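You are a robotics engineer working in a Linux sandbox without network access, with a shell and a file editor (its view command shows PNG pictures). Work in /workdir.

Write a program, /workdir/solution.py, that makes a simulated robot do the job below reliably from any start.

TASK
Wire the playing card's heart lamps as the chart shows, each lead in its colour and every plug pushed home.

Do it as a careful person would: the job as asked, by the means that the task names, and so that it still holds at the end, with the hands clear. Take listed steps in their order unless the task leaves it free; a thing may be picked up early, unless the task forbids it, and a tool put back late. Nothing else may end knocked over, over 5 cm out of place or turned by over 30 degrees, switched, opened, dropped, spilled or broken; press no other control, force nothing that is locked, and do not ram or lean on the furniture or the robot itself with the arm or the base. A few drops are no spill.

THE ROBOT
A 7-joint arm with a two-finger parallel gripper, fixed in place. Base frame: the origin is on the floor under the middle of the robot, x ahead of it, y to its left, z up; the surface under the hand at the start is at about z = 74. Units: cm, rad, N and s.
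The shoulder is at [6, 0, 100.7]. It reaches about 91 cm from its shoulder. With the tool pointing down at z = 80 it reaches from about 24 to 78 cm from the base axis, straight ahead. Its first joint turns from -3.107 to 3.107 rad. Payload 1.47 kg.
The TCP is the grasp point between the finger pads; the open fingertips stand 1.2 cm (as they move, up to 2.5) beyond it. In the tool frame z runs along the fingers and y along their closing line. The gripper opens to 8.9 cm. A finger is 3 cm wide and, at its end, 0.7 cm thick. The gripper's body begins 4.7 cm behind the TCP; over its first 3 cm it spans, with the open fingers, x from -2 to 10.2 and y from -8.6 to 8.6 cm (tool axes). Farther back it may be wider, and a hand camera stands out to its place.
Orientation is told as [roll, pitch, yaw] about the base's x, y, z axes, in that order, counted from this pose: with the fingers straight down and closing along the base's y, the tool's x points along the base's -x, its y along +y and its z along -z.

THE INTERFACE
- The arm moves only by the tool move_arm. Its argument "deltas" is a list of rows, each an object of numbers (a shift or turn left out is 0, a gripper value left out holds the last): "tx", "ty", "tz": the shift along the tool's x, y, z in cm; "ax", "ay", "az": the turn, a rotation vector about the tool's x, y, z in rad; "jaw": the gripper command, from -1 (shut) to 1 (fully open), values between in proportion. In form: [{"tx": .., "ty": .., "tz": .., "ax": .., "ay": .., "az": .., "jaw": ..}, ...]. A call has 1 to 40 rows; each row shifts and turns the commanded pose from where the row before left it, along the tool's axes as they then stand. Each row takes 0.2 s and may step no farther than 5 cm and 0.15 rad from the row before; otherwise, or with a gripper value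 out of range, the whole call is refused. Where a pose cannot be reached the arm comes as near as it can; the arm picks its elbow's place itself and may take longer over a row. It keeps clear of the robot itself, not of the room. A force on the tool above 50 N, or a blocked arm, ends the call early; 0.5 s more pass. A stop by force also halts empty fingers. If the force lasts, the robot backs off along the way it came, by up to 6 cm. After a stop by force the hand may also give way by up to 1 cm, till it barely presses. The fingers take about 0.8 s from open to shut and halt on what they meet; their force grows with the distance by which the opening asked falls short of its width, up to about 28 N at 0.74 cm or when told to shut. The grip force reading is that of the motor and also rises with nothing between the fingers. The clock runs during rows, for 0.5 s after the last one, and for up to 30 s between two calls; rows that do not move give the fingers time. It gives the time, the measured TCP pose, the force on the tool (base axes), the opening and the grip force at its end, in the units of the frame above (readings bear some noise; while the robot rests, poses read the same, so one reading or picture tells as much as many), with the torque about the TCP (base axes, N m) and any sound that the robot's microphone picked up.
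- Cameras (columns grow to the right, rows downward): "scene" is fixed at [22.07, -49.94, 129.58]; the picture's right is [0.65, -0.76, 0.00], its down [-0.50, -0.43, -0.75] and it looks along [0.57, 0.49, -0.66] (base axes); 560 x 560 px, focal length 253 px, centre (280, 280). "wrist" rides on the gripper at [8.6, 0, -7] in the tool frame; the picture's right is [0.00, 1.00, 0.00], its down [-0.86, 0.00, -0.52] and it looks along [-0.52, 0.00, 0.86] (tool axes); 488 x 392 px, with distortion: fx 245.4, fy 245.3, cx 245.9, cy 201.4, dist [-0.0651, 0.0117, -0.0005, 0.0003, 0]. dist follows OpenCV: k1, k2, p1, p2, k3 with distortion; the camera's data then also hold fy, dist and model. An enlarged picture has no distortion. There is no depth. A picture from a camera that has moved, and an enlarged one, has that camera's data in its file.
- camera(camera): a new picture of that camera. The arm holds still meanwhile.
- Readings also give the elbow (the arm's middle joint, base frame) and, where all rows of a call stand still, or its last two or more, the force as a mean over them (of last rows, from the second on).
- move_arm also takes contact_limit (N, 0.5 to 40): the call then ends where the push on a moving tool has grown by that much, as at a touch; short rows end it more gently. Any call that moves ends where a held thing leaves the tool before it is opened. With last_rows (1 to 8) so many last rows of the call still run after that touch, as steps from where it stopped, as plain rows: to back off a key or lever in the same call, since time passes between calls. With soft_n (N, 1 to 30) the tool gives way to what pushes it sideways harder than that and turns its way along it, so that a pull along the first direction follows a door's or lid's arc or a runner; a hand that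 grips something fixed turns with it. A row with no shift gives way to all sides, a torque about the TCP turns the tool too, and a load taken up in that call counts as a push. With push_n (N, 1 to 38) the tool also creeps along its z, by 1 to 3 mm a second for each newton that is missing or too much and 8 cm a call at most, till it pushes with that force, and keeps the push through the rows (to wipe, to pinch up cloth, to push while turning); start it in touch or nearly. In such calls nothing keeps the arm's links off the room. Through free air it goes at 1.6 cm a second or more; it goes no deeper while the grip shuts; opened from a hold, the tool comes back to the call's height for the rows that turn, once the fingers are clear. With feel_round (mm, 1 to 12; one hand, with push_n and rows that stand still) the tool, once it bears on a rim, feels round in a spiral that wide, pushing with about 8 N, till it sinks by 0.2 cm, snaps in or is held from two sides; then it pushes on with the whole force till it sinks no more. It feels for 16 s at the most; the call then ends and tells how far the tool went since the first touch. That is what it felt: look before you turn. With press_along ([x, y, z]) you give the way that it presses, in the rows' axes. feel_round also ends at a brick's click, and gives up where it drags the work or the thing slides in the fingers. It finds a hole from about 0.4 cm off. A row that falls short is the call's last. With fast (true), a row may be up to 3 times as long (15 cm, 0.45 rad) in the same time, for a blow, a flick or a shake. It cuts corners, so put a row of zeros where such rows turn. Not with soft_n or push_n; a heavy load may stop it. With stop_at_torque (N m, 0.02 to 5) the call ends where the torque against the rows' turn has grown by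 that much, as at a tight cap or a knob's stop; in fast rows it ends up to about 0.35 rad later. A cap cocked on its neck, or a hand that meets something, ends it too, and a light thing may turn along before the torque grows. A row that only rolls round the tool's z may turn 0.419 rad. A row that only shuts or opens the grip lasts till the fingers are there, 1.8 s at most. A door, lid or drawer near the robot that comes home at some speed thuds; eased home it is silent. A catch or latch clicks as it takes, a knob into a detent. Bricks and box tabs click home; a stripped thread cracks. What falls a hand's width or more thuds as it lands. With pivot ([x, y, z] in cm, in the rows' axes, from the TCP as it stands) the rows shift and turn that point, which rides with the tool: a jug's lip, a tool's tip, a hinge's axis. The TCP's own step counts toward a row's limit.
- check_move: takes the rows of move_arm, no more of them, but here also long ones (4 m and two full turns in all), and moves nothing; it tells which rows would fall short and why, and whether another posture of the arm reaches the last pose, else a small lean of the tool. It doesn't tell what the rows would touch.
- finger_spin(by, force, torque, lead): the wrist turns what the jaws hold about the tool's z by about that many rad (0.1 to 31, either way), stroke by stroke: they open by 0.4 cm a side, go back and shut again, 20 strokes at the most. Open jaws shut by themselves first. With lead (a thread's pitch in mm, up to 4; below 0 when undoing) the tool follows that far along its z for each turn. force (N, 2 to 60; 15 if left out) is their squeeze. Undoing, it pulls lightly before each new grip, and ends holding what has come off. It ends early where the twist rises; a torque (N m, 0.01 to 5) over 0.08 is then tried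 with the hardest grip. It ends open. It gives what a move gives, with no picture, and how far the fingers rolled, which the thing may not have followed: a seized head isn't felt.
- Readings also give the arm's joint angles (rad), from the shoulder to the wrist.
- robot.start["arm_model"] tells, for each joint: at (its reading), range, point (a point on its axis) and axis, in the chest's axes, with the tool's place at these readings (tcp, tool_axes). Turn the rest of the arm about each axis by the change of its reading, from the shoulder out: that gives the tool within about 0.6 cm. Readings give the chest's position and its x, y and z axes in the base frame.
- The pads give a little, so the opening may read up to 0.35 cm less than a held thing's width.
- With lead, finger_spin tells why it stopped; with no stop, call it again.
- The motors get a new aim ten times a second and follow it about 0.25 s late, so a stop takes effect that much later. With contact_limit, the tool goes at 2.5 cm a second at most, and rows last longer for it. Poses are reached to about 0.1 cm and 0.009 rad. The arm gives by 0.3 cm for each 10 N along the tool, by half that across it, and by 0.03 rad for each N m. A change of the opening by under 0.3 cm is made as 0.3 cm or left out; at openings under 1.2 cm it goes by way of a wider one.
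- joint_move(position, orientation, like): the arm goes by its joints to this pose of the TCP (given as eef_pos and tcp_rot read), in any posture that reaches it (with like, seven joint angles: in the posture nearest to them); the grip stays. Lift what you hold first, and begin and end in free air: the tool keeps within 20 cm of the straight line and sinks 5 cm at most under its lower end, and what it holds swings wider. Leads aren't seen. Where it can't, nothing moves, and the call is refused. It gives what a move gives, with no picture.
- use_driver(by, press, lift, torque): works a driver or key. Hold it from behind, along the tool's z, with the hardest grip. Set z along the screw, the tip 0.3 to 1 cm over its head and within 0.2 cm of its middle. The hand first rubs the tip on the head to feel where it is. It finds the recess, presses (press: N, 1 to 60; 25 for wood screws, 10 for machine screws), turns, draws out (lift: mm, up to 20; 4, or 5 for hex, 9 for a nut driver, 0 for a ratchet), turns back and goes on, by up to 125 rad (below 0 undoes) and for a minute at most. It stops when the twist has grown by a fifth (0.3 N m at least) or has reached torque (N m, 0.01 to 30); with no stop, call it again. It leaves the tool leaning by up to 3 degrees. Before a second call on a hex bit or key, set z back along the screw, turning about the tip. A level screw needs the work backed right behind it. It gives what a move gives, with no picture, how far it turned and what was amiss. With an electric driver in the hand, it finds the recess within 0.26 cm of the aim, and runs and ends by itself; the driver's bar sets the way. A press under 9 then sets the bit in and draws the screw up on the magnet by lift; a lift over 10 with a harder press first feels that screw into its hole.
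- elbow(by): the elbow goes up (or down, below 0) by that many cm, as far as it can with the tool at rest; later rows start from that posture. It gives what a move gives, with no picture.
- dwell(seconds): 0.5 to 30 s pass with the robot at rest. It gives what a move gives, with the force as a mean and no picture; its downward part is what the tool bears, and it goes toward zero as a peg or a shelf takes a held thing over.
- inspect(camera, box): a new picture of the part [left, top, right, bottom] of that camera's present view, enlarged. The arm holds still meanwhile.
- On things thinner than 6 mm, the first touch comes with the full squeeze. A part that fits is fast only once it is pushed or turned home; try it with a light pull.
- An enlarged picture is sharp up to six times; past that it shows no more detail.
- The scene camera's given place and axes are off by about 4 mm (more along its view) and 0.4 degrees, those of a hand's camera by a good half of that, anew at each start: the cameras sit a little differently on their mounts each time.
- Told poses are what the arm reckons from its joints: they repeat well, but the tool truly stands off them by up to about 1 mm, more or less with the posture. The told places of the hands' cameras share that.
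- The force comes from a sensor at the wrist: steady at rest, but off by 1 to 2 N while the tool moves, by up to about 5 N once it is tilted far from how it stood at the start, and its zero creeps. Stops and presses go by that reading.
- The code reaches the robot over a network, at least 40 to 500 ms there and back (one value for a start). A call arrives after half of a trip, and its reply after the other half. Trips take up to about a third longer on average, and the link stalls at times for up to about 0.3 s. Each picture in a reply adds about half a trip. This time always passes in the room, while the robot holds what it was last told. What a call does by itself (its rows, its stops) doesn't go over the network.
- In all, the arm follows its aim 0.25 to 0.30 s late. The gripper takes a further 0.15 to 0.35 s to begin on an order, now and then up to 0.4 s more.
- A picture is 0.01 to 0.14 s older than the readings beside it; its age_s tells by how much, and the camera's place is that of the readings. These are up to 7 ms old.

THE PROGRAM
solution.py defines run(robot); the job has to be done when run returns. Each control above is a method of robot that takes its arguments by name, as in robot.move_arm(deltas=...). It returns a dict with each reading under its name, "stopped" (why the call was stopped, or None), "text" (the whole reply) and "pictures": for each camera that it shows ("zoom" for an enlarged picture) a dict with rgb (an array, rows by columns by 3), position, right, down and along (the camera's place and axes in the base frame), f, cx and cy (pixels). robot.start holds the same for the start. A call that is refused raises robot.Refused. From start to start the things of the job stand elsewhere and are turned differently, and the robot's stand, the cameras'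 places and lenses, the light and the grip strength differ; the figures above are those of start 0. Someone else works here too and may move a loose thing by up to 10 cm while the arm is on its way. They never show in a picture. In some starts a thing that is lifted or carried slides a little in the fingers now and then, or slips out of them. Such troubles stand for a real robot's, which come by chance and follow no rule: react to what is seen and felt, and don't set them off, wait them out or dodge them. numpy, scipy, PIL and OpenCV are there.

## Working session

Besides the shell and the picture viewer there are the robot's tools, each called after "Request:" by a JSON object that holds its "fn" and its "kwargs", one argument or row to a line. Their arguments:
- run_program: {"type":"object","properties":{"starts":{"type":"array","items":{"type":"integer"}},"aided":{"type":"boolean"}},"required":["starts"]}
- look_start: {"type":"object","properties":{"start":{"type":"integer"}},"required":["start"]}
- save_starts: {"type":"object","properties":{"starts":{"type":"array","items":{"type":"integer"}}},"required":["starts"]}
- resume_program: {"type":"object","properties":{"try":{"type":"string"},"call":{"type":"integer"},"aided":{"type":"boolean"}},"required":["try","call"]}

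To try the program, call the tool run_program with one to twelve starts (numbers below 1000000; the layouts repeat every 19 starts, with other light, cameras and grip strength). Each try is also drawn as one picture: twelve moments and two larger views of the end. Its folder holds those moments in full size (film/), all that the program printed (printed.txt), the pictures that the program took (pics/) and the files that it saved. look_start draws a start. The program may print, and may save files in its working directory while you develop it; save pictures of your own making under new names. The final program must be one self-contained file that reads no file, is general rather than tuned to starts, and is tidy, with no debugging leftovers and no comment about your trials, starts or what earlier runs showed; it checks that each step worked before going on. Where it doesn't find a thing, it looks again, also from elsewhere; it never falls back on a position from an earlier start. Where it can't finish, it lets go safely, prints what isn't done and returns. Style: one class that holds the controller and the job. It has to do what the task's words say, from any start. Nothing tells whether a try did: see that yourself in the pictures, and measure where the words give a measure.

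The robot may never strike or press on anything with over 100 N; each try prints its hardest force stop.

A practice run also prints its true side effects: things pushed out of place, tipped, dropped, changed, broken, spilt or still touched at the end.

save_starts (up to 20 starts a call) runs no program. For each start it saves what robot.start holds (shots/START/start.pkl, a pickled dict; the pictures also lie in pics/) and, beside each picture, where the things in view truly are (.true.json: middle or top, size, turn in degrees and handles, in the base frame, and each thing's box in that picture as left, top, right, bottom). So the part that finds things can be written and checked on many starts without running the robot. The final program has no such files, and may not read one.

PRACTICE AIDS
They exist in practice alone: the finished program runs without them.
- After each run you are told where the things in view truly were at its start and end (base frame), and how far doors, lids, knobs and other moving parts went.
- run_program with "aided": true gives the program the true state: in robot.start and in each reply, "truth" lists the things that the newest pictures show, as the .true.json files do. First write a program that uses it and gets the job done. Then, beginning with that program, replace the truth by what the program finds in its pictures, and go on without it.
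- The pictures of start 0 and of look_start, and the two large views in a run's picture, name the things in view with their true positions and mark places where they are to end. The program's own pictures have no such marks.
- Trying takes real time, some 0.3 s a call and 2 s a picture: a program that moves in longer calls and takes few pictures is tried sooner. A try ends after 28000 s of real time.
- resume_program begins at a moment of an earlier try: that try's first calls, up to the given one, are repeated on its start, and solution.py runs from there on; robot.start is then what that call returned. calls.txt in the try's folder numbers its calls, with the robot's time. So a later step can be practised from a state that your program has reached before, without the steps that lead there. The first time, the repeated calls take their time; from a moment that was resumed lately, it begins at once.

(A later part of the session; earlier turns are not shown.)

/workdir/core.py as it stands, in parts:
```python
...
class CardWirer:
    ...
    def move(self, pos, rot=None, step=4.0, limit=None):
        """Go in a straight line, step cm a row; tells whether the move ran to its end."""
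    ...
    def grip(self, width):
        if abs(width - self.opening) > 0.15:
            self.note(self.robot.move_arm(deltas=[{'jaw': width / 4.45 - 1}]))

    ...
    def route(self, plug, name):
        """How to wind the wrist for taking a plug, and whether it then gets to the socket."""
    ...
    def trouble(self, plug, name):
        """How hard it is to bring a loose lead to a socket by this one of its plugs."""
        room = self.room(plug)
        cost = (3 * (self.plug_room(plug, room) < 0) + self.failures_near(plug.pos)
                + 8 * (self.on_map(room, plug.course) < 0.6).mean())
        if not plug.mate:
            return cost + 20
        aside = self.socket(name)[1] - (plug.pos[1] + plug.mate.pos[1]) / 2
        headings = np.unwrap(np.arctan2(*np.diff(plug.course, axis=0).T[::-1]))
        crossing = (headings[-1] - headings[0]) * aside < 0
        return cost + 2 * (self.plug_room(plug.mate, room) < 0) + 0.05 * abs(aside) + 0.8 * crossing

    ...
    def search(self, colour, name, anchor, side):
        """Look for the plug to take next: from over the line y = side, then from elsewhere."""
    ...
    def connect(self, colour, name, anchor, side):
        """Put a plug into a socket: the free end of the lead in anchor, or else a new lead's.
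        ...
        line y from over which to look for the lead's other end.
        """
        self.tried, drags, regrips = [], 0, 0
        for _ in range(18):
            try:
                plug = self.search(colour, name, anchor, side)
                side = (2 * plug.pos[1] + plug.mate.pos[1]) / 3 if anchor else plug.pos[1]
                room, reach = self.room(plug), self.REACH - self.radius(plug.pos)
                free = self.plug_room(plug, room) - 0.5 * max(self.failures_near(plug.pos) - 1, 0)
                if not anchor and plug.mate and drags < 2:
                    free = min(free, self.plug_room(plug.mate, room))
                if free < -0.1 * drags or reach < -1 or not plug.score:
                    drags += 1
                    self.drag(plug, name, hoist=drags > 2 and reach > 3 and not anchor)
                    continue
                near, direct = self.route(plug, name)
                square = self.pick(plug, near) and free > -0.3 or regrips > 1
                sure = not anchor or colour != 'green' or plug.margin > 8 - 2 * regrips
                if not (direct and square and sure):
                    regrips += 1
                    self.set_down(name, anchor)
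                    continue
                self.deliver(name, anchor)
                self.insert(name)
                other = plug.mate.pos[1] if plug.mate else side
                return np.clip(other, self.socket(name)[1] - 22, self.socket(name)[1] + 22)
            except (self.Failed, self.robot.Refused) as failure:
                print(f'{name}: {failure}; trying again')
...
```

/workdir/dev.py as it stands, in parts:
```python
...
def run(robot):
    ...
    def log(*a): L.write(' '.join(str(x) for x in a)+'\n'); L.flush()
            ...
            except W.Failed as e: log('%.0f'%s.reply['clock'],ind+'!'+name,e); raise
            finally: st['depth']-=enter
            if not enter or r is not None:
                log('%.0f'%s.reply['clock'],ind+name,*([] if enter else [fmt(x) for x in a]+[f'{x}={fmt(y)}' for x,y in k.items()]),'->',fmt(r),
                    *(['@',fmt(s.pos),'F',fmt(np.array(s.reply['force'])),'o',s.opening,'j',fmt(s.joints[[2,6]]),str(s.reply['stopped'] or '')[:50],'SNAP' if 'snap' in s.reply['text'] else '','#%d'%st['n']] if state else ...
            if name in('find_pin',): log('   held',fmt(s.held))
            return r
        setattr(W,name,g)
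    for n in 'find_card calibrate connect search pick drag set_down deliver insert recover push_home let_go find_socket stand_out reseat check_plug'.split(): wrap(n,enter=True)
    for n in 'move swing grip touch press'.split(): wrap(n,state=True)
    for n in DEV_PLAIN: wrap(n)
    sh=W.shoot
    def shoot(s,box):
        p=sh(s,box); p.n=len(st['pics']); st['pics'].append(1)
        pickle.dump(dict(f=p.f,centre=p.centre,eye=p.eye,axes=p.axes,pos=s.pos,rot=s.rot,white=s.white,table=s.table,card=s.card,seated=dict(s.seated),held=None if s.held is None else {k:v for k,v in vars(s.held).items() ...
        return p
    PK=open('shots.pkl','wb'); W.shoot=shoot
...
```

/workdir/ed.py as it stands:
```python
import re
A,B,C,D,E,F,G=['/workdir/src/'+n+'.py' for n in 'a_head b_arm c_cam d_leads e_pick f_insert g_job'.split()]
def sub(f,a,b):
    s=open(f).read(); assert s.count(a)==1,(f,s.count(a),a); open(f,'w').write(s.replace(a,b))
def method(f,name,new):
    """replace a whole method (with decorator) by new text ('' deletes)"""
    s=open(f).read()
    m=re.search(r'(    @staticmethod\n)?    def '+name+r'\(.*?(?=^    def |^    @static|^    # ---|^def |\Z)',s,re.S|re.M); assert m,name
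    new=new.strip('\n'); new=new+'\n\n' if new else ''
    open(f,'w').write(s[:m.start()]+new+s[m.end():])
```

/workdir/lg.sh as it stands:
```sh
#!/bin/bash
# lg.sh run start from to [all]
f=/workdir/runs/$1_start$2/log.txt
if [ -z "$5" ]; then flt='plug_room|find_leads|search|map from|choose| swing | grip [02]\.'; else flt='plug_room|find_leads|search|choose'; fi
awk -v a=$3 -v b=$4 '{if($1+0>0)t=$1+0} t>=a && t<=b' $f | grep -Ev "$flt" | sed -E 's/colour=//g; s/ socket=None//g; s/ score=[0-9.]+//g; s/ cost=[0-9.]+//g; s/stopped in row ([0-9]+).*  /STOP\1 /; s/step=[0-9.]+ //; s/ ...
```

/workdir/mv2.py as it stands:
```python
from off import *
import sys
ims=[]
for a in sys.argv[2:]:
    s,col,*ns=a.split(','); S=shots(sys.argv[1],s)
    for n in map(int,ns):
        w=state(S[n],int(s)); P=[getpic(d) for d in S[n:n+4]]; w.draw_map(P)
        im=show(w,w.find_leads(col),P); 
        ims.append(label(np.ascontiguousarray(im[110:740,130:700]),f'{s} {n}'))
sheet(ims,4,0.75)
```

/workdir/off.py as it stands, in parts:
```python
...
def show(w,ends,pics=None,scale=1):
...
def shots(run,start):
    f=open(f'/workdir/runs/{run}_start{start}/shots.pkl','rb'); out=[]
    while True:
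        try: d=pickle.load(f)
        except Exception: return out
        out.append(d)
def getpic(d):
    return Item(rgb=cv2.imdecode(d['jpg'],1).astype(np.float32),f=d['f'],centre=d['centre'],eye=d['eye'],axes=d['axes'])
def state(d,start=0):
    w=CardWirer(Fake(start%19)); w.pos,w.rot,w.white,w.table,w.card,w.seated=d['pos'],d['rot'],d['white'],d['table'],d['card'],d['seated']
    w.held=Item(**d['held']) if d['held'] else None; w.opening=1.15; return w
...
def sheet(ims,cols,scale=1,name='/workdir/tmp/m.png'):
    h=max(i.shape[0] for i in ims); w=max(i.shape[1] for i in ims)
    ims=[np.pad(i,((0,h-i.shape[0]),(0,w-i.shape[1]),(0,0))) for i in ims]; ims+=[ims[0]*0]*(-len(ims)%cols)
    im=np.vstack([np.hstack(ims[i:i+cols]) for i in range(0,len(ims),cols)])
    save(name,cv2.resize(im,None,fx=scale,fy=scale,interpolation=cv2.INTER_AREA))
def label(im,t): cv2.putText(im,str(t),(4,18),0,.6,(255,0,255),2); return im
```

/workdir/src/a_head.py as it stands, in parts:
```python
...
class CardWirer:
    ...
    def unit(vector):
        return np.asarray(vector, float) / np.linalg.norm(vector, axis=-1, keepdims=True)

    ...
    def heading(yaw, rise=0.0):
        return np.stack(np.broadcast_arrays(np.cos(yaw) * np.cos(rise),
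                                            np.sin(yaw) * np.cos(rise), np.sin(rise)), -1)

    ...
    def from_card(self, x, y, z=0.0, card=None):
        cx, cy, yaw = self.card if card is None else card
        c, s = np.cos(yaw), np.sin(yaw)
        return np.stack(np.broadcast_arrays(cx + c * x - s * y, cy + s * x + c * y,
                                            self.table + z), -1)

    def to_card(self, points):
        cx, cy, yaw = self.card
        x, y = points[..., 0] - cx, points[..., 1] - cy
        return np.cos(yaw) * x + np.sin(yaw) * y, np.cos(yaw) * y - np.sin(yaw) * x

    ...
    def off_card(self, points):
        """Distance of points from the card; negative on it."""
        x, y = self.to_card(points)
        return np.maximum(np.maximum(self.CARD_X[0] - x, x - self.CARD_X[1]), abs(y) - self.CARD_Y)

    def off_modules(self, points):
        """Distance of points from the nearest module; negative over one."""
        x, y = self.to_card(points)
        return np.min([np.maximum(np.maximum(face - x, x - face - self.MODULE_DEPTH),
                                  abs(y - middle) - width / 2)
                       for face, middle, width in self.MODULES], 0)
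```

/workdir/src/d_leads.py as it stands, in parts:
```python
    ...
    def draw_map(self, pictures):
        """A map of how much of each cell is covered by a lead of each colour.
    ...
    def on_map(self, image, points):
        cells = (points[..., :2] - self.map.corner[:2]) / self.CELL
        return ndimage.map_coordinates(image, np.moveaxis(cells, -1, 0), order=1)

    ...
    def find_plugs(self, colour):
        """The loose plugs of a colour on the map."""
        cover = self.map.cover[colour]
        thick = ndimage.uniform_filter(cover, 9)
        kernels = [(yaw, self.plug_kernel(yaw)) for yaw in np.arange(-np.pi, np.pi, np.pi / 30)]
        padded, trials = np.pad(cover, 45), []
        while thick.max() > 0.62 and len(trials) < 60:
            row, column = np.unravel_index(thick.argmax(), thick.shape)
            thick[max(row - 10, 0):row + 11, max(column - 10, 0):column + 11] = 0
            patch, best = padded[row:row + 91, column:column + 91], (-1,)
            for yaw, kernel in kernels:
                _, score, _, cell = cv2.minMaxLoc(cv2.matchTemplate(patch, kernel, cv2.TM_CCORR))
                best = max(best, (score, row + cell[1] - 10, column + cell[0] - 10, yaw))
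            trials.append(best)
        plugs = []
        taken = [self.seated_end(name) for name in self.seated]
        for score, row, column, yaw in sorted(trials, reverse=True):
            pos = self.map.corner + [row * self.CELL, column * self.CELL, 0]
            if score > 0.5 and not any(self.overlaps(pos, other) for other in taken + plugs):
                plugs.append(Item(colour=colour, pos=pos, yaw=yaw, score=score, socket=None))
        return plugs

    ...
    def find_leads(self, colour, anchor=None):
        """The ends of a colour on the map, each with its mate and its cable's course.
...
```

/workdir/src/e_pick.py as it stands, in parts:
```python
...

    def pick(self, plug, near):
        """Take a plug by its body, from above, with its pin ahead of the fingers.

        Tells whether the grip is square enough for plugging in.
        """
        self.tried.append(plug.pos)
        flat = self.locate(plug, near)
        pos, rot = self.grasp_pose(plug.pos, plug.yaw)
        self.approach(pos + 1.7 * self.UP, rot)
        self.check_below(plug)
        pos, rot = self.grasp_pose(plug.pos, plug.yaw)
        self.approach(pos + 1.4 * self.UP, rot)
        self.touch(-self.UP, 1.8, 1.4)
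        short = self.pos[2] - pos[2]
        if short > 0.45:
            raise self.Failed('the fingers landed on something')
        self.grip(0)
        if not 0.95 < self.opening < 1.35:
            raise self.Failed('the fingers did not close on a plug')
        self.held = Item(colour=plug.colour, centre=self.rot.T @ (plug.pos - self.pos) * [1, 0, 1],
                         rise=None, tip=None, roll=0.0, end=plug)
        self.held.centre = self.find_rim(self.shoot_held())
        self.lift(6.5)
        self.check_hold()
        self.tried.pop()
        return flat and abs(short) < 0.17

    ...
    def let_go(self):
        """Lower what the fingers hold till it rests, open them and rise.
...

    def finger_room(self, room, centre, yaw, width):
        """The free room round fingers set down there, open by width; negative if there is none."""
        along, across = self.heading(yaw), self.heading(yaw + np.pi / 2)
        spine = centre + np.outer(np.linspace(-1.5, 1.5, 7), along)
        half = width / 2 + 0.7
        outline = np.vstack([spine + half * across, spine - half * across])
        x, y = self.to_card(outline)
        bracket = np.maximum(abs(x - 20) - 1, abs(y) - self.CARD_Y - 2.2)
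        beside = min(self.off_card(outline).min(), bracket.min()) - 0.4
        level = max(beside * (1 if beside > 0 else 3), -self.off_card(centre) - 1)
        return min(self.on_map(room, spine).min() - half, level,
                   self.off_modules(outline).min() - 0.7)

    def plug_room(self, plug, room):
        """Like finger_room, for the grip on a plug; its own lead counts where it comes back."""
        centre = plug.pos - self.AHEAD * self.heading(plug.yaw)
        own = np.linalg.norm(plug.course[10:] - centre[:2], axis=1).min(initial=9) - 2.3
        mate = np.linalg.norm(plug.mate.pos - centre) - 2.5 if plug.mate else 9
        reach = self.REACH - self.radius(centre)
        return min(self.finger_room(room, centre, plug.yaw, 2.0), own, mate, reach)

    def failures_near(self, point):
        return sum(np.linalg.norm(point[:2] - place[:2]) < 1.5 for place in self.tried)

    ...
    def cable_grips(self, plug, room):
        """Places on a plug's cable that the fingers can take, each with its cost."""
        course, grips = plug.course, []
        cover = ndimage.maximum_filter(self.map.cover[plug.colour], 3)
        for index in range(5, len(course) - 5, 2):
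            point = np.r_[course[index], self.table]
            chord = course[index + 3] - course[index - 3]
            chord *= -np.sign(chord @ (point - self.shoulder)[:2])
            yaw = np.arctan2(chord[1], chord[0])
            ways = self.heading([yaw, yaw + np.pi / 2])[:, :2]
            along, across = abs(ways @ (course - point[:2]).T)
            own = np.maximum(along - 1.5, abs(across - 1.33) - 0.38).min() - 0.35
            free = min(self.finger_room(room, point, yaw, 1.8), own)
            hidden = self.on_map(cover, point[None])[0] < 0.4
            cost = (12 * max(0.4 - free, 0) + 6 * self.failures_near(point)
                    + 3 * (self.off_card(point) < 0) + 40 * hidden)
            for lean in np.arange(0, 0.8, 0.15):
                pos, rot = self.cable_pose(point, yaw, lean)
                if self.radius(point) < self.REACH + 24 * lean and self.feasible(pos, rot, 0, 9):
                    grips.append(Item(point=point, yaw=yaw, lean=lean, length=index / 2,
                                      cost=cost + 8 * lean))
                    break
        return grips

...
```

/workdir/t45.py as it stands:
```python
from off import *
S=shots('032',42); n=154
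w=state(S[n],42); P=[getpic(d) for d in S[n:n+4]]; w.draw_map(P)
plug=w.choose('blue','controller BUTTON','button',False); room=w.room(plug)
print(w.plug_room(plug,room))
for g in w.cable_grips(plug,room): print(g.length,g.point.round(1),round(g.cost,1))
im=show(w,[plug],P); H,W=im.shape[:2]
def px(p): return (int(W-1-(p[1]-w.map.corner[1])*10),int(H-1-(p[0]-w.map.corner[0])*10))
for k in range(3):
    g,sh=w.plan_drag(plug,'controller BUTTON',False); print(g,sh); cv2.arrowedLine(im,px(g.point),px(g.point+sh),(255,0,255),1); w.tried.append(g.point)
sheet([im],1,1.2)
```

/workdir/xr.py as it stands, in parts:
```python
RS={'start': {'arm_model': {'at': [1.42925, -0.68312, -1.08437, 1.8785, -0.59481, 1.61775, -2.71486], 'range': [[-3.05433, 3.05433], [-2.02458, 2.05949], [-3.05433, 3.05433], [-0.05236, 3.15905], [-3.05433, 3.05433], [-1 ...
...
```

View /workdir/tmp/m.png

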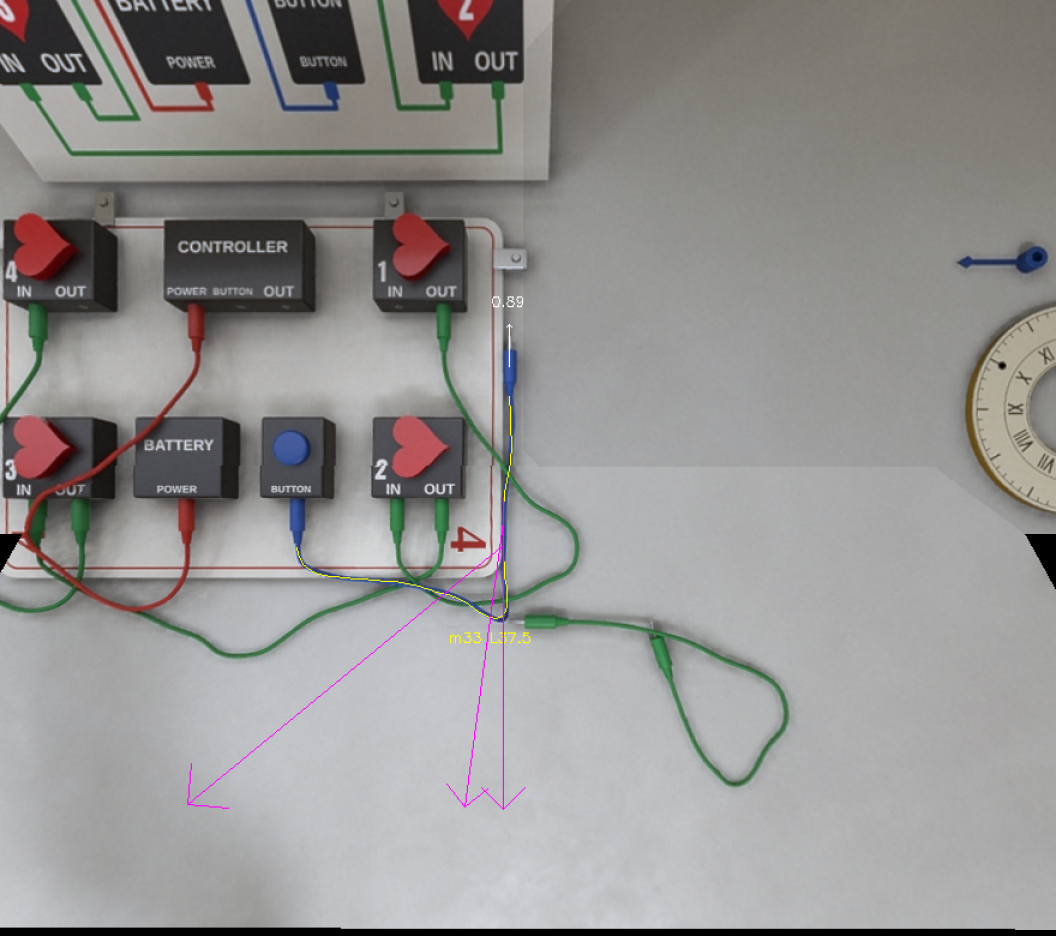

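```bash
cd /workdir && cat > t46.py <<'EOF'
from ed import *
method(E,'finger_room','''
    def footprint(self, centre, yaw, width):
        """Points along the outer faces of fingers set down there, open by width."""
        spine = centre + np.outer(np.linspace(-1.5, 1.5, 7), self.heading(yaw))
        half = (width / 2 + 0.7) * self.heading(yaw + np.pi / 2)
        return np.stack([spine + half, spine - half])

    def finger_room(self, room, centre, yaw, width):
        """The room from fingers set down there to leads, modules and the card's side brackets."""
        outline = self.footprint(centre, yaw, width)
        x, y = self.to_card(outline)
        bracket = np.maximum(abs(x - 20) - 1, abs(y) - self.CARD_Y - 2.2)
        return min(self.on_map(room, outline.mean(0)).min() - width / 2 - 0.7,
                   bracket.min() - 0.4, self.off_modules(outline).min() - 0.7)

    def edge_room(self, centre, yaw, width):
        """The room from fingers set down there to the card's edge, unless they are on the card."""
        if self.off_card(centre) < -0.5:
            return np.inf
        return self.off_card(self.footprint(centre, yaw, width)).min() - 0.4

    def at_edge(self, plug):
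        return self.edge_room(plug.pos - self.AHEAD * self.heading(plug.yaw), plug.yaw, 2.2) < 0
''')
sub(E,"""            free = min(self.finger_room(room, point, yaw, 1.8), own)
            hidden = self.on_map(cover, point[None])[0] < 0.4
            cost = (12 * max(0.4 - free, 0) + 6 * self.failures_near(point)
                    + 3 * (self.off_card(point) < 0) + 40 * hidden)
""","""            edge = self.edge_room(point, yaw, 1.8)
            free = min(self.finger_room(room, point, yaw, 1.8), own, edge)
            hopeless = edge < -0.5 or self.on_map(cover, point[None])[0] < 0.4
            cost = (12 * max(0.4 - free, 0) + 6 * self.failures_near(point)
                    + 3 * (self.off_card(point) < 0) + 40 * hopeless)
""")
sub(E,'''    def pick(self, plug, near):
        """Take a plug by its body, from above, with its pin ahead of the fingers.

        Tells whether the grip is square enough for plugging in.
        """
        self.tried.append(plug.pos)
''','''    def straddle(self, plug, near):
        """Set the open fingers down on both sides of a plug, with its pin ahead of them.

        Tells whether it lies flat and how far short of its underside the fingertips stopped.
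        """
        self.tried.append(plug.pos)
''')
sub(E,'''        short = self.pos[2] - pos[2]
        if short > 0.45:
''','''        return flat, self.pos[2] - pos[2]

    def shove(self, plug, near):
        """Draw a plug away from the card's edge, where no finger gets down beside it."""
        self.straddle(plug, near)
        x, y = self.to_card(plug.pos)
        inner = self.from_card(np.clip(x, self.CARD_X[0] + 1.5, self.CARD_X[1] - 1.5),
                               np.clip(y, 1.5 - self.CARD_Y, self.CARD_Y - 1.5))
        away = self.unit((plug.pos - inner) * [1, 1, 0])
        self.grip(0)
        self.move(self.aimed + 3.5 * away + 0.2 * self.UP, step=0.5, limit=5)
        self.let_go()

    def pick(self, plug, near):
        """Take a plug by its body; tells whether the grip is square enough for plugging in."""
        flat, short = self.straddle(plug, near)
        if short > 0.45:
''')
sub(G,"""                free = self.plug_room(plug, room) - 0.5 * max(self.failures_near(plug.pos) - 1, 0)
""","""                free = (min(self.plug_room(plug, room), 0.4)
                        - 0.5 * max(self.failures_near(plug.pos) - 1, 0))
""")
sub(G,"""                near, direct = self.route(plug, name)
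""","""                near, direct = self.route(plug, name)
                if self.at_edge(plug):
                    self.shove(plug, near)
                    continue
""")
sub(G,"""        cost = (3 * (self.plug_room(plug, room) < 0) + self.failures_near(plug.pos)
                + 8 * (self.on_map(room, plug.course) < 0.6).mean())
""","""        cost = (3 * (self.plug_room(plug, room) < 0) + self.at_edge(plug)
                + self.failures_near(plug.pos) + 8 * (self.on_map(room, plug.course) < 0.6).mean())
""")
EOF
python3 t46.py; python3 t45.py | tail -n 22; sed -i "s/'find_card calibrate connect/'shove find_card calibrate connect/" dev.py
cat > xb.py <<'EOF'
def main(w):
    w.connect('blue','controller BUTTON','button',-20.0)
EOF
python3 rs.py 032 42 153 xb.py; grep -n "^RS" xr.py | cut -c1-10; python3 - <<'EOF'
exec(open('/workdir/xr.py').read().split('def DEV')[0]); print(RS['seated'],RS['felt'])
EOF
```

```text
16.5 [ 48.5 -18.5  74. ] 63.5
17.5 [ 47.5 -18.5  74. ] 23.2
18.5 [ 46.6 -18.   74. ] 16.3
19.5 [ 46.5 -17.1  74. ] 11.0
20.5 [ 46.9 -16.2  74. ] 20.7
21.5 [ 47.5 -15.4  74. ] 20.0
22.5 [ 48.  -14.5  74. ] 60.4
23.5 [ 48.4 -13.5  74. ] 60.2
24.5 [ 48.6 -12.6  74. ] 60.7
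25.5 [ 48.9 -11.6  74. ] 63.5
26.5 [ 49.2 -10.7  74. ] 66.3
27.5 [49.4 -9.7 74. ] 67.9
28.5 [49.5 -8.7 74. ] 68.2
29.5 [49.6 -7.7 74. ] 68.8
30.5 [49.7 -6.7 74. ] 69.8
31.5 [49.7 -5.7 74. ] 73.7
32.5 [49.8 -4.7 74. ] 75.1
33.5 [49.9 -3.7 74. ] 77.4
34.5 [50.1 -2.7 74. ] 82.3
namespace(point=array([ 46.51683207, -17.05435945,  73.97      ]), yaw=np.float64(1.4720751644751837), lean=np.float64(0.0), length=19.5, cost=np.float64(10.98471450805664)) [-5.44579967  2.51858411  0.        ]
namespace(point=array([ 46.51683207, -17.05435945,  73.97      ]), yaw=np.float64(1.4720751644751837), lean=np.float64(0.0), length=19.5, cost=np.float64(16.98471450805664)) [-5.44579967  2.51858411  0.        ]
namespace(point=array([ 47.46185475, -18.46821124,  73.97      ]), yaw=np.float64(2.8120686268801), lean=np.float64(0.0), length=17.5, cost=np.float64(23.21943473815918)) [-6.00000000e+00 -7.34788079e-16  0.00000000e+00]
1497 solution.py
2:RS={'sta
{'2 OUT': 'green', '3 IN': 'green', '3 OUT': 'green', '4 IN': 'green', '2 IN': 'green', '1 OUT': 'green', 'battery': 'red', 'controller POWER': 'red', 'button': 'blue'} {'2 OUT': [56.13, -13.41, 75.97], '3 IN': [56.16, 19.19, 75.98], '3 OUT': [56.12, 15.67, 75.91], '4 IN': [71.72, 19.23, 75.87], '2 IN': [56.16, -9.75, 75.9], '1 OUT': [71.64, -13.39, 75.9], 'battery': [56.21, 7.21, 75.91], 'controller POWER': [71.66, 6.53, 75.88], 'button': [56.14, -1.69, 75.98], '1 IN': [71.66, -9.75, 75.92], 'controller OUT': [71.62, -0.63, 75.91], 'controller BUTTON': [71.71, 2.91, 75.88]}
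```

Request:
{"fn": "resume_program", "kwargs": {
  "try": "032_start42",
  "call": 487
}}

```text
start 42: the program ran to its end; ended at 1199 s after 61 calls; force stops 0; side effects: none; picture: runs/033_start42/film.png
truly, at the start (base frame, cm): red lead middle [45.2, 36.9, 74.2]; red plug middle [56.8, 40.3, 74.6], turned -84.0 degrees; red plug middle [57.3, 35.9, 74.6], turned -84.0 degrees; blue lead middle [54.6, -20.4, 74.2]; blue plug middle [67.2, -19.9, 74.6], turned -110.0 degrees; blue plug middle [65.7, -24.0, 74.6], turned -110.0 degrees; green lead middle [69.5, -28.1, 74.3]; green plug middle [81.7, -27.1, 74.6], turned -93.0 degrees; green plug middle [81.5, -31.4, 74.6], turned -95.0 degrees; green lead middle [62.8, -31.3, 74.3]; green plug middle [73.4, -37.0, 74.6], turned -134.0 degrees; green plug middle [70.9, -40.9, 74.6], turned -128.0 degrees; green lead middle [60.7, 27.7, 74.2]; green plug middle [71.1, 33.2, 74.6], turned -62.0 degrees; green plug middle [73.2, 29.3, 74.6], turned -62.0 degrees; green lead middle [52.7, 45.9, 74.2]
truly, at the end (base frame, cm): red lead middle [55.4, 12.4, 76.5]; red plug middle [70.5, 6.6, 76.0], turned -90.0 degrees; red plug middle [55.0, 7.2, 76.0], turned -90.0 degrees; blue lead middle [58.2, -5.2, 78.2]; blue plug middle [70.7, 3.0, 76.0], turned 90.0 degrees; green lead middle [40.2, -34.8, 74.4]; green plug middle [46.2, -21.0, 74.6], turned 0.0 degrees; green lead middle [58.5, -11.3, 79.8]; green plug middle [55.2, -9.7, 76.0], turned -90.0 degrees; green plug middle [70.7, -13.3, 76.0], turned -90.0 degrees; green lead middle [47.4, 3.2, 74.7]; green plug middle [55.2, 19.3, 76.0], turned -90.0 degrees; green plug middle [55.2, -13.3, 76.0], turned -90.0 degrees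; green lead middle [54.6, 22.7, 75.6]; green plug middle [70.7, 19.3, 76.0], turned -90.0 degrees; green plug middle [55.2, 15.7, 76.0], turned -90.0 degrees
```

```bash
cd /workdir && W=190 ./lg.sh 033 42 1069 1170 | grep -v "find_\|depth"; grep "map from" runs/033_start42/log.txt; python3 mv2.py 033 42,blue,0,7
```

```text
1069 >connect blue controller BUTTON button -20.00
1069 grip 0 -> None @ [48.51,-1.72,88.72] F [-0.5,-0.7,-0.5] o 0.0 j [0.01,-0.15] #0
1075 route {blue pos=[67.4,-18.67,74.37] yaw=0.00 mate=[54.93,-0.99,74.37] margin=33.55} controller BUTTON -> (2.84,True)
1075 >shove {blue pos=[67.4,-18.67,74.37] yaw=0.00 mate=[54.93,-0.99,74.37] margin=33.55} 2.84
1087 fit_plug (<pic 4>,<pic 5>) {blue pos=[67.4,-18.67,74.37] yaw=0.00 mate=[54.93,-0.99,74.37] margin=33.55} -> ([67.26,-18.7,74.47,-0.03,-0.06],0.71)
1087 locate {blue pos=[67.21,-18.69,74.55] yaw=-0.03 mate=[54.93,-0.99,74.37] margin=33.55 rise=0.00} 2.84 -> True
1091 move [66.66,-18.68,78.21] <rot -0.03 -0.00> limit=5 -> True @ [66.63,-18.82,78.2] F [-0.3,-0.4,-0.4] o 2.2 j [-0.05,2.84] #12
1093 move [66.63,-18.63,77.91] <rot -0.03 -0.00> limit=5 -> True @ [66.61,-18.73,77.88] F [-0.2,-0.2,0.1] o 2.2 j [-0.05,2.85] #14
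1096 move [66.62,-18.67,76.1] <rot -0.04 -0.00> limit=2.50 -> False @ [66.59,-18.78,77.06] F [-0.4,0.1,0.6] o 2.2 j [-0.05,2.84] STOP10 #15
1097 move [66.62,-18.67,76.1] <rot -0.04 -0.00> limit=2.50 -> False @ [66.6,-18.78,77.06] F [-0.3,-0.3,0.4] o 2.2 j [-0.05,2.84] STOP3 #16
1097 touch [0,0,-1.0] 1.80 1.40 -> True @ [66.6,-18.78,77.06] F [-0.3,-0.3,0.4] o 2.2 j [-0.05,2.84] STOP3 #16
1099 grip 0 -> None @ [66.6,-18.78,77.06] F [-0.1,-0.3,0.0] o 1.1 j [-0.05,2.84] #17
1102 move [66.6,-22.28,77.26] limit=5 -> True @ [66.61,-22.22,77.28] F [-0.4,-0.3,-0.5] o 1.1 j [-0.06,2.79] #18
1102 >let_go
1103 move [66.6,-22.26,76.07] <rot -0.04 -0.00> limit=2.50 -> False @ [66.64,-22.25,77.05] F [0.0,-0.3,-0.1] o 1.1 j [-0.06,2.79] STOP4 #19
1103 touch [0,0,-1.0] 1.20 0.00 -> True @ [66.64,-22.25,77.05] F [0.0,-0.3,-0.1] o 1.1 j [-0.06,2.79] STOP4 #19
1110 move [66.64,-22.25,87.52] limit=5 -> True @ [66.62,-22.19,87.56] F [-0.6,-0.2,-0.4] o 2.2 j [-0.09,2.79] #21
1112 grip 0 -> None @ [66.61,-22.19,87.53] F [-0.5,-0.2,-0.3] o 0.0 j [-0.09,2.79] #22
1120 route {blue pos=[67.4,-22.41,74.37] yaw=-0.20 mate=[54.93,-1.25,74.37] margin=33.37} controller BUTTON -> (3.00,True)
1120 >pick {blue pos=[67.4,-22.41,74.37] yaw=-0.20 mate=[54.93,-1.25,74.37] margin=33.37} 3.00
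1131 fit_plug (<pic 11>,<pic 12>) {blue pos=[67.4,-22.41,74.37] yaw=-0.20 mate=[54.93,-1.25,74.37] margin=33.37} -> ([67.12,-22.29,74.62,-0.2,0.02],0.73)
1131 locate {blue pos=[67.16,-22.3,74.55] yaw=-0.19 mate=[54.93,-1.25,74.37] margin=33.37 rise=0.00} 3.00 -> True
1136 move [66.62,-22.19,78.21] <rot -0.20 -0.00> limit=5 -> True @ [66.61,-22.22,78.06] F [-0.5,0.0,0.0] o 2.2 j [-0.15,2.92] #34
1137 move [66.69,-22.19,77.91] <rot -0.20 -0.00> limit=5 -> True @ [66.65,-22.25,77.85] F [-0.4,-0.1,-0.7] o 2.2 j [-0.15,2.92] #36
1141 move [66.68,-22.22,76.09] <rot -0.20 -0.01> limit=2.50 -> False @ [66.65,-22.23,76.49] F [-0.6,0.2,0.6] o 2.2 j [-0.15,2.91] STOP13 #37
1141 touch [0,0,-1.0] 1.80 1.40 -> True @ [66.65,-22.23,76.49] F [-0.6,0.2,0.6] o 2.2 j [-0.15,2.91] STOP13 #37
1143 grip 0 -> None @ [66.66,-22.23,76.48] F [-0.3,-0.2,-0.1] o 1.1 j [-0.15,2.91] #38
1147 move [66.65,-22.23,83.02] limit=8 -> True @ [66.63,-22.23,83.02] F [-0.4,-0.3,-0.5] o 1.1 j [-0.17,2.92] #40
 held {blue centre=[-0.66,0.01,1.92] rise=0.15 tip=[-3.53,-0.01,1.7] roll=0.00 end=[67.23,-22.3,74.55]}
1147 pick -> True
1147 >deliver controller BUTTON button
1159 move [66.25,3.03,82.98] <rot -0.00 -0.00> limit=5 -> True @ [66.09,3.0,82.94] F [-0.6,-0.6,0.0] o 1.1 j [-0.26,3.08] #42
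1160 >insert controller BUTTON
1164 move [66.4,3.03,78.24] <rot -0.00 -0.17> limit=5 -> True @ [66.36,3.03,78.22] F [-0.5,0.1,0.2] o 1.1 j [-0.62,2.91] #44
1166 move [68.0,2.93,78.68] <rot -0.00 -0.17> limit=5 -> True @ [67.99,2.93,78.66] F [-0.6,0.0,0.1] o 1.1 j [-0.61,2.92] #46
1169 move [69.5,2.93,78.67] <rot 0.00 -0.17> limit=2.50 -> False @ [68.82,2.9,78.65] F [-0.9,0.0,-0.1] o 1.1 j [-0.6,2.93] STOP10 #47
1170 move [69.5,2.93,78.67] <rot 0.00 -0.17> limit=2.50 -> False @ [68.83,2.92,78.7] F [-1.0,-0.2,-0.3] o 1.1 j [-0.6,2.93] STOP3 #48
1170 touch [1.0,0,0.0] 1.50 -> True @ [68.83,2.92,78.7] F [-1.0,-0.2,-0.3] o 1.1 j [-0.6,2.93] STOP3 #48
   map from pics [0, 1, 2, 3]
   map from pics [7, 8, 9, 10]
```

View /workdir/tmp/m.png

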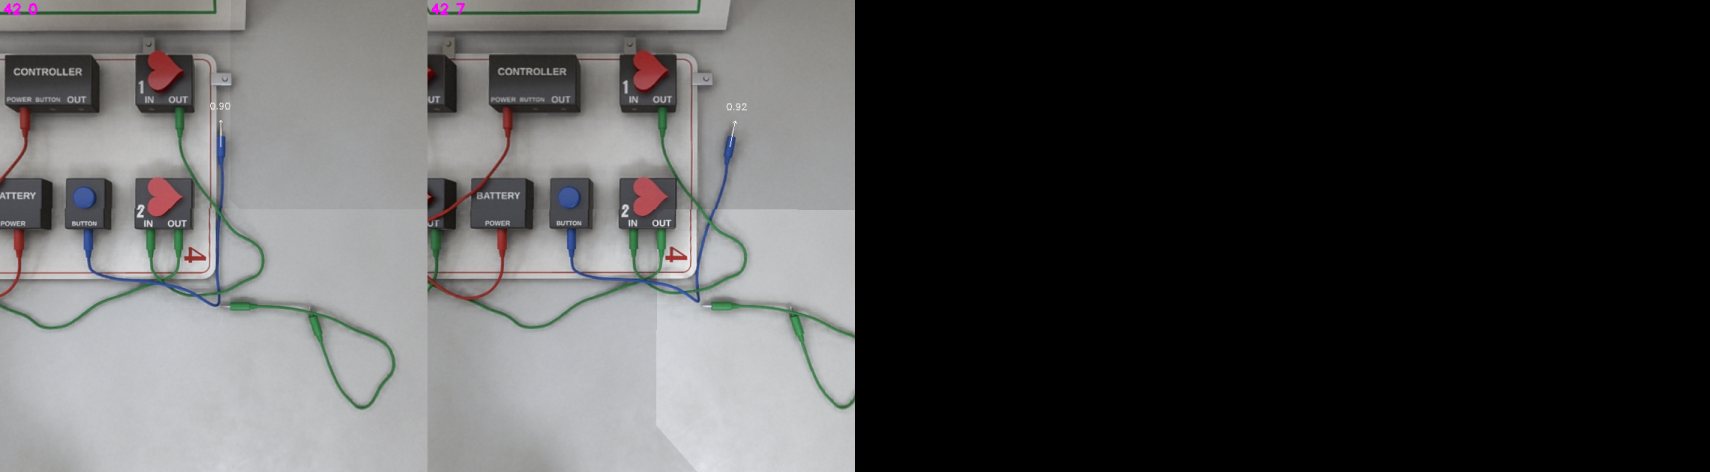

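```bash
cd /workdir && cat > sq.py <<'EOF'
import re,glob,sys
for run in sys.argv[1:]:
  for d in sorted(glob.glob(f'runs/{run}_start*'),key=lambda d:int(d.split('start')[1])):
    out=[]
    for l in open(d+'/log.txt'):
        if '>connect' in l: out.append(' ')
        elif '>drag' in l: out.append('H' if 0 else 'd')
        elif '>shove' in l: out.append('s')
        elif '>pick' in l: out.append('p')
        elif '>set_down' in l: out.append('v')
        elif '>insert' in l: out.append('I')
        elif '>recover' in l: out.append('!')
        elif '>reseat' in l: out.append('R')
        elif re.search(r'choose .*-> None',l): out.append('?')
    print(d[5:],''.join(out)[:200])
EOF
python3 sq.py 021 028 032
```

```text
021_start19  dpI pI dpI pI ddpI dpI dpI pI dpI pI dpI pvpIRR
021_start20  ddpI dpI ddp!?pI dpvpI dpI pI pI pI dpvpI pI ?dp!pI pIR
021_start21  dpI dpI dpI pI dpI pI dpI pI pI pI dpI pIR
021_start22  dpI pI dpI pI dpI pI dpI pI dddpI dpI dpI pIR
021_start23  dpI dpI dpI pI ddpI dpI pI pI dpI pI pI pIRRR
021_start24  pI pI dpI pI dddpI dddpI dpI pI ddp!p!dpI dpI pI pIRR
021_start25  dpI pI dpI pI dpI pI dpI pI dpI pI dpI pIR
021_start26  dpI dpI dpI pI dpI pI ddpI pI pI pI dpI pIRRR
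021_start27  ddpI pI dpI pI dddpI pI dpI pI dpI pI dpI pIR
021_start28  dpI dpI dpI pI ddpI pI dpI pI dpI pI ddpI dpIRR d?d!p!d!p!d!d!d!d!?pvpvpI
028_start29  p!pI dpI ddpI dddpI dpI pI pI pI dpI pI dpI pI
028_start30  ddpI pI dpI pI dpI pI pI pI ddpI pI dpI pI
028_start31  p!pI dpI dpI dpI dpI pI dpI pI ddpvpI pI dpI pI
028_start32  dpI dpI dpI pI dpI pI pI pI dpI dpI dpI pI
028_start33  dpI dpI ddpI pI pI pI dpI pI dpI pI dpI pI
028_start34  dddpI ddpI ddpI dpI dpI pI pI pI dpI pI dpI pI
028_start35  dpI dpI dpI pI pI pI pI pI dpI pI dpI pI
028_start36  pI dpI dpI pI dpI pI dpI pI dpI pI p!pI dpI
028_start37  pI ddpI ddpI dpI dpI pI pI pI pI pI dpI pI
028_start38  dpI pI dpI pI ddpvpI pI dpI pI ddpI pI dpI pI
032_start30  ddpI pI dpI pI dpvpI pI pI pI ddpI pI dpI pI
032_start36  pI dpI dpI pI dpI pI dpI pI dpI pI ddpI pI
032_start39  ddpI pI ddpI ddpI pI pI dpI pI ddddpI pI dpI pI
032_start40  dpI dpI dpI pI dpvpI pI dpI pI pI pI dpI pI
032_start41  dpI pI dpI pI dpI pI dpI pI dpI pI dpI pI
032_start42  dpI dpI dpI pI ddpI pI pI pI p!pI d!d!d!d!d!d!d!p!p!d!d!d!d!p!d!d!d!d! d!d!d!d!d!d!d!p!p!d!d!d!d!p!d!d!d!d! ddpI pI p!p!ddpI
032_start43  pI dpI p!pI d!ddpI dddpI pI dpI pI ddpI pI ???pI pI
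032_start44  dpI pI dpI pI dpI pI dpI pI dpI pI dpI pI
032_start45  dpvdpI pI ?dpI dpI dpI pI ddpI dddpI pI pI ?dd!d??pI dpI
032_start46  ddpI pI dpI pI ddpI pI dpI pI dpI pI dpI pI
032_start47  pI dpI dpI pI ddpI dpI ddpI pI dp!pI dpI dpI pI
032_start48  p!pI dpI ddpI ddpI dpI pI pI pI dpI pI dpI pI
```

```bash
cd /workdir && for s in 45 43; do awk '/>connect green 1 IN/{f=1} f' runs/032_start$s/log.txt | grep -E "map from|choose|plan_drag|!drag|>pick|>connect" | sed -E 's/colour=//g; s/ +/ /g; s/socket=None//; s/plan_drag.*->/plan ->/' | cut -c1-170 | head -n 24; echo; done
```

```text
1349 >connect green 1 IN None -26.987
 map from pics [202, 203, 204, 205]
1355 choose green 1 IN None False -> None
 map from pics [206, 207, 208, 209]
1363 choose green 1 IN None False -> {green pos=[46.7, 28.07, 74.39] yaw=0.628 score=0.916  mate=[46.4, 1.07, 74.39] margin=33.892}
1363 plan -> ({point=[33.5, 15.88, 73.99] yaw=-2.212 lean=0.000 length=15.500 cost=0.000},[-8.35, 5.51, 0.0])
 map from pics [212, 213, 214, 215]
1404 choose green 1 IN None False -> {green pos=[24.2, 21.9, 74.39] yaw=-3.142 score=0.866  mate=[43.9, 20.6, 74.39] margin=0.187}
1404 plan -> ({point=[29.3, 21.9, 73.99] yaw=-3.142 lean=0.000 length=2.500 cost=2.186},[14.76, 18.92, 0.0])
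1413 !drag the cable is not where it was
 map from pics [217, 218, 219, 220]
1423 choose green 1 IN None False -> {green pos=[55.5, 26.12, 74.39] yaw=-0.209 score=0.782  mate=[54.6, 27.82, 74.39] margin=31.015}
1423 plan -> ({point=[40.76, 22.21, 73.99] yaw=-2.526 lean=0.000 length=14.500 cost=1.037},[-13.44, 3.91, 0.0])
 map from pics [223, 224, 225, 226]
1481 choose green 1 IN None False -> None
 map from pics [227, 228, 229, 230]
1490 choose green 1 IN None False -> None
 map from pics [231, 232, 233, 234]
1496 choose green 1 IN None False -> {green pos=[40.4, 31.27, 74.39] yaw=0.209 score=0.922  mate=[43.8, 25.07, 74.39] margin=21.144}
1496 >pick {green pos=[40.4, 31.27, 74.39] yaw=0.209 score=0.922  mate=[43.8, 25.07, 74.39] margin=21.144} -2.607
1583 >connect green controller OUT 1 IN 12.335
 map from pics [243, 244, 245, 246]
1589 choose green controller OUT 1 IN False -> {green pos=[42.7, 14.01, 74.39] yaw=1.990 score=0.866  mate=[71.05, -10.49, 74.39] margin=40.325}
1589 plan -> ({point=[45.29, 8.5, 73.99] yaw=2.081 lean=0.000 length=3.500 cost=18.197},[-4.38, -19.51, 0.0])

1096 >connect green 1 IN None -36.928
 map from pics [197, 198, 199, 200]
1100 choose green 1 IN None False -> None
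 map from pics [201, 202, 203, 204]
1106 choose green 1 IN None False -> None
 map from pics [205, 206, 207, 208]
1112 choose green 1 IN None False -> None
 map from pics [209, 210, 211, 212]
1117 choose green 1 IN None True -> {green pos=[33.3, -37.63, 74.38] yaw=0.628 score=0.847  mate=None margin=0.000}
1117 >pick {green pos=[33.3, -37.63, 74.38] yaw=0.628 score=0.847  mate=None margin=0.000} 1.558
1182 >connect green controller OUT 1 IN -37.628
 map from pics [221, 222, 223, 224]
1186 choose green controller OUT 1 IN False -> {green pos=[31.1, -27.36, 74.38] yaw=-2.932 score=0.860  mate=[71.02, -18.91, 74.38] margin=40.446}
1186 >pick {green pos=[31.1, -27.36, 74.38] yaw=-2.932 score=0.860  mate=[71.02, -18.91, 74.38] margin=40.446} -1.025
```

```bash
cd /workdir && cat > mv3.py <<'EOF'
from off import *
ims=[]
for a in sys.argv[3:]:
    s,col,*ns=a.split(','); S=shots(sys.argv[1],s)
    for n in map(int,ns):
        w=state(S[n],int(s)); P=[getpic(d) for d in S[n:n+4]]; w.draw_map(P)
        im=show(w,w.find_leads(col),P)
        ims.append(label(np.ascontiguousarray(im[150:]),f'{s} {n}'))
sheet(ims,int(sys.argv[2]),0.6)
EOF
python3 mv3.py 032 3 45,green,206,212,217,223,227,231 43,green,197,205,209
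```

```text
(no output)
```

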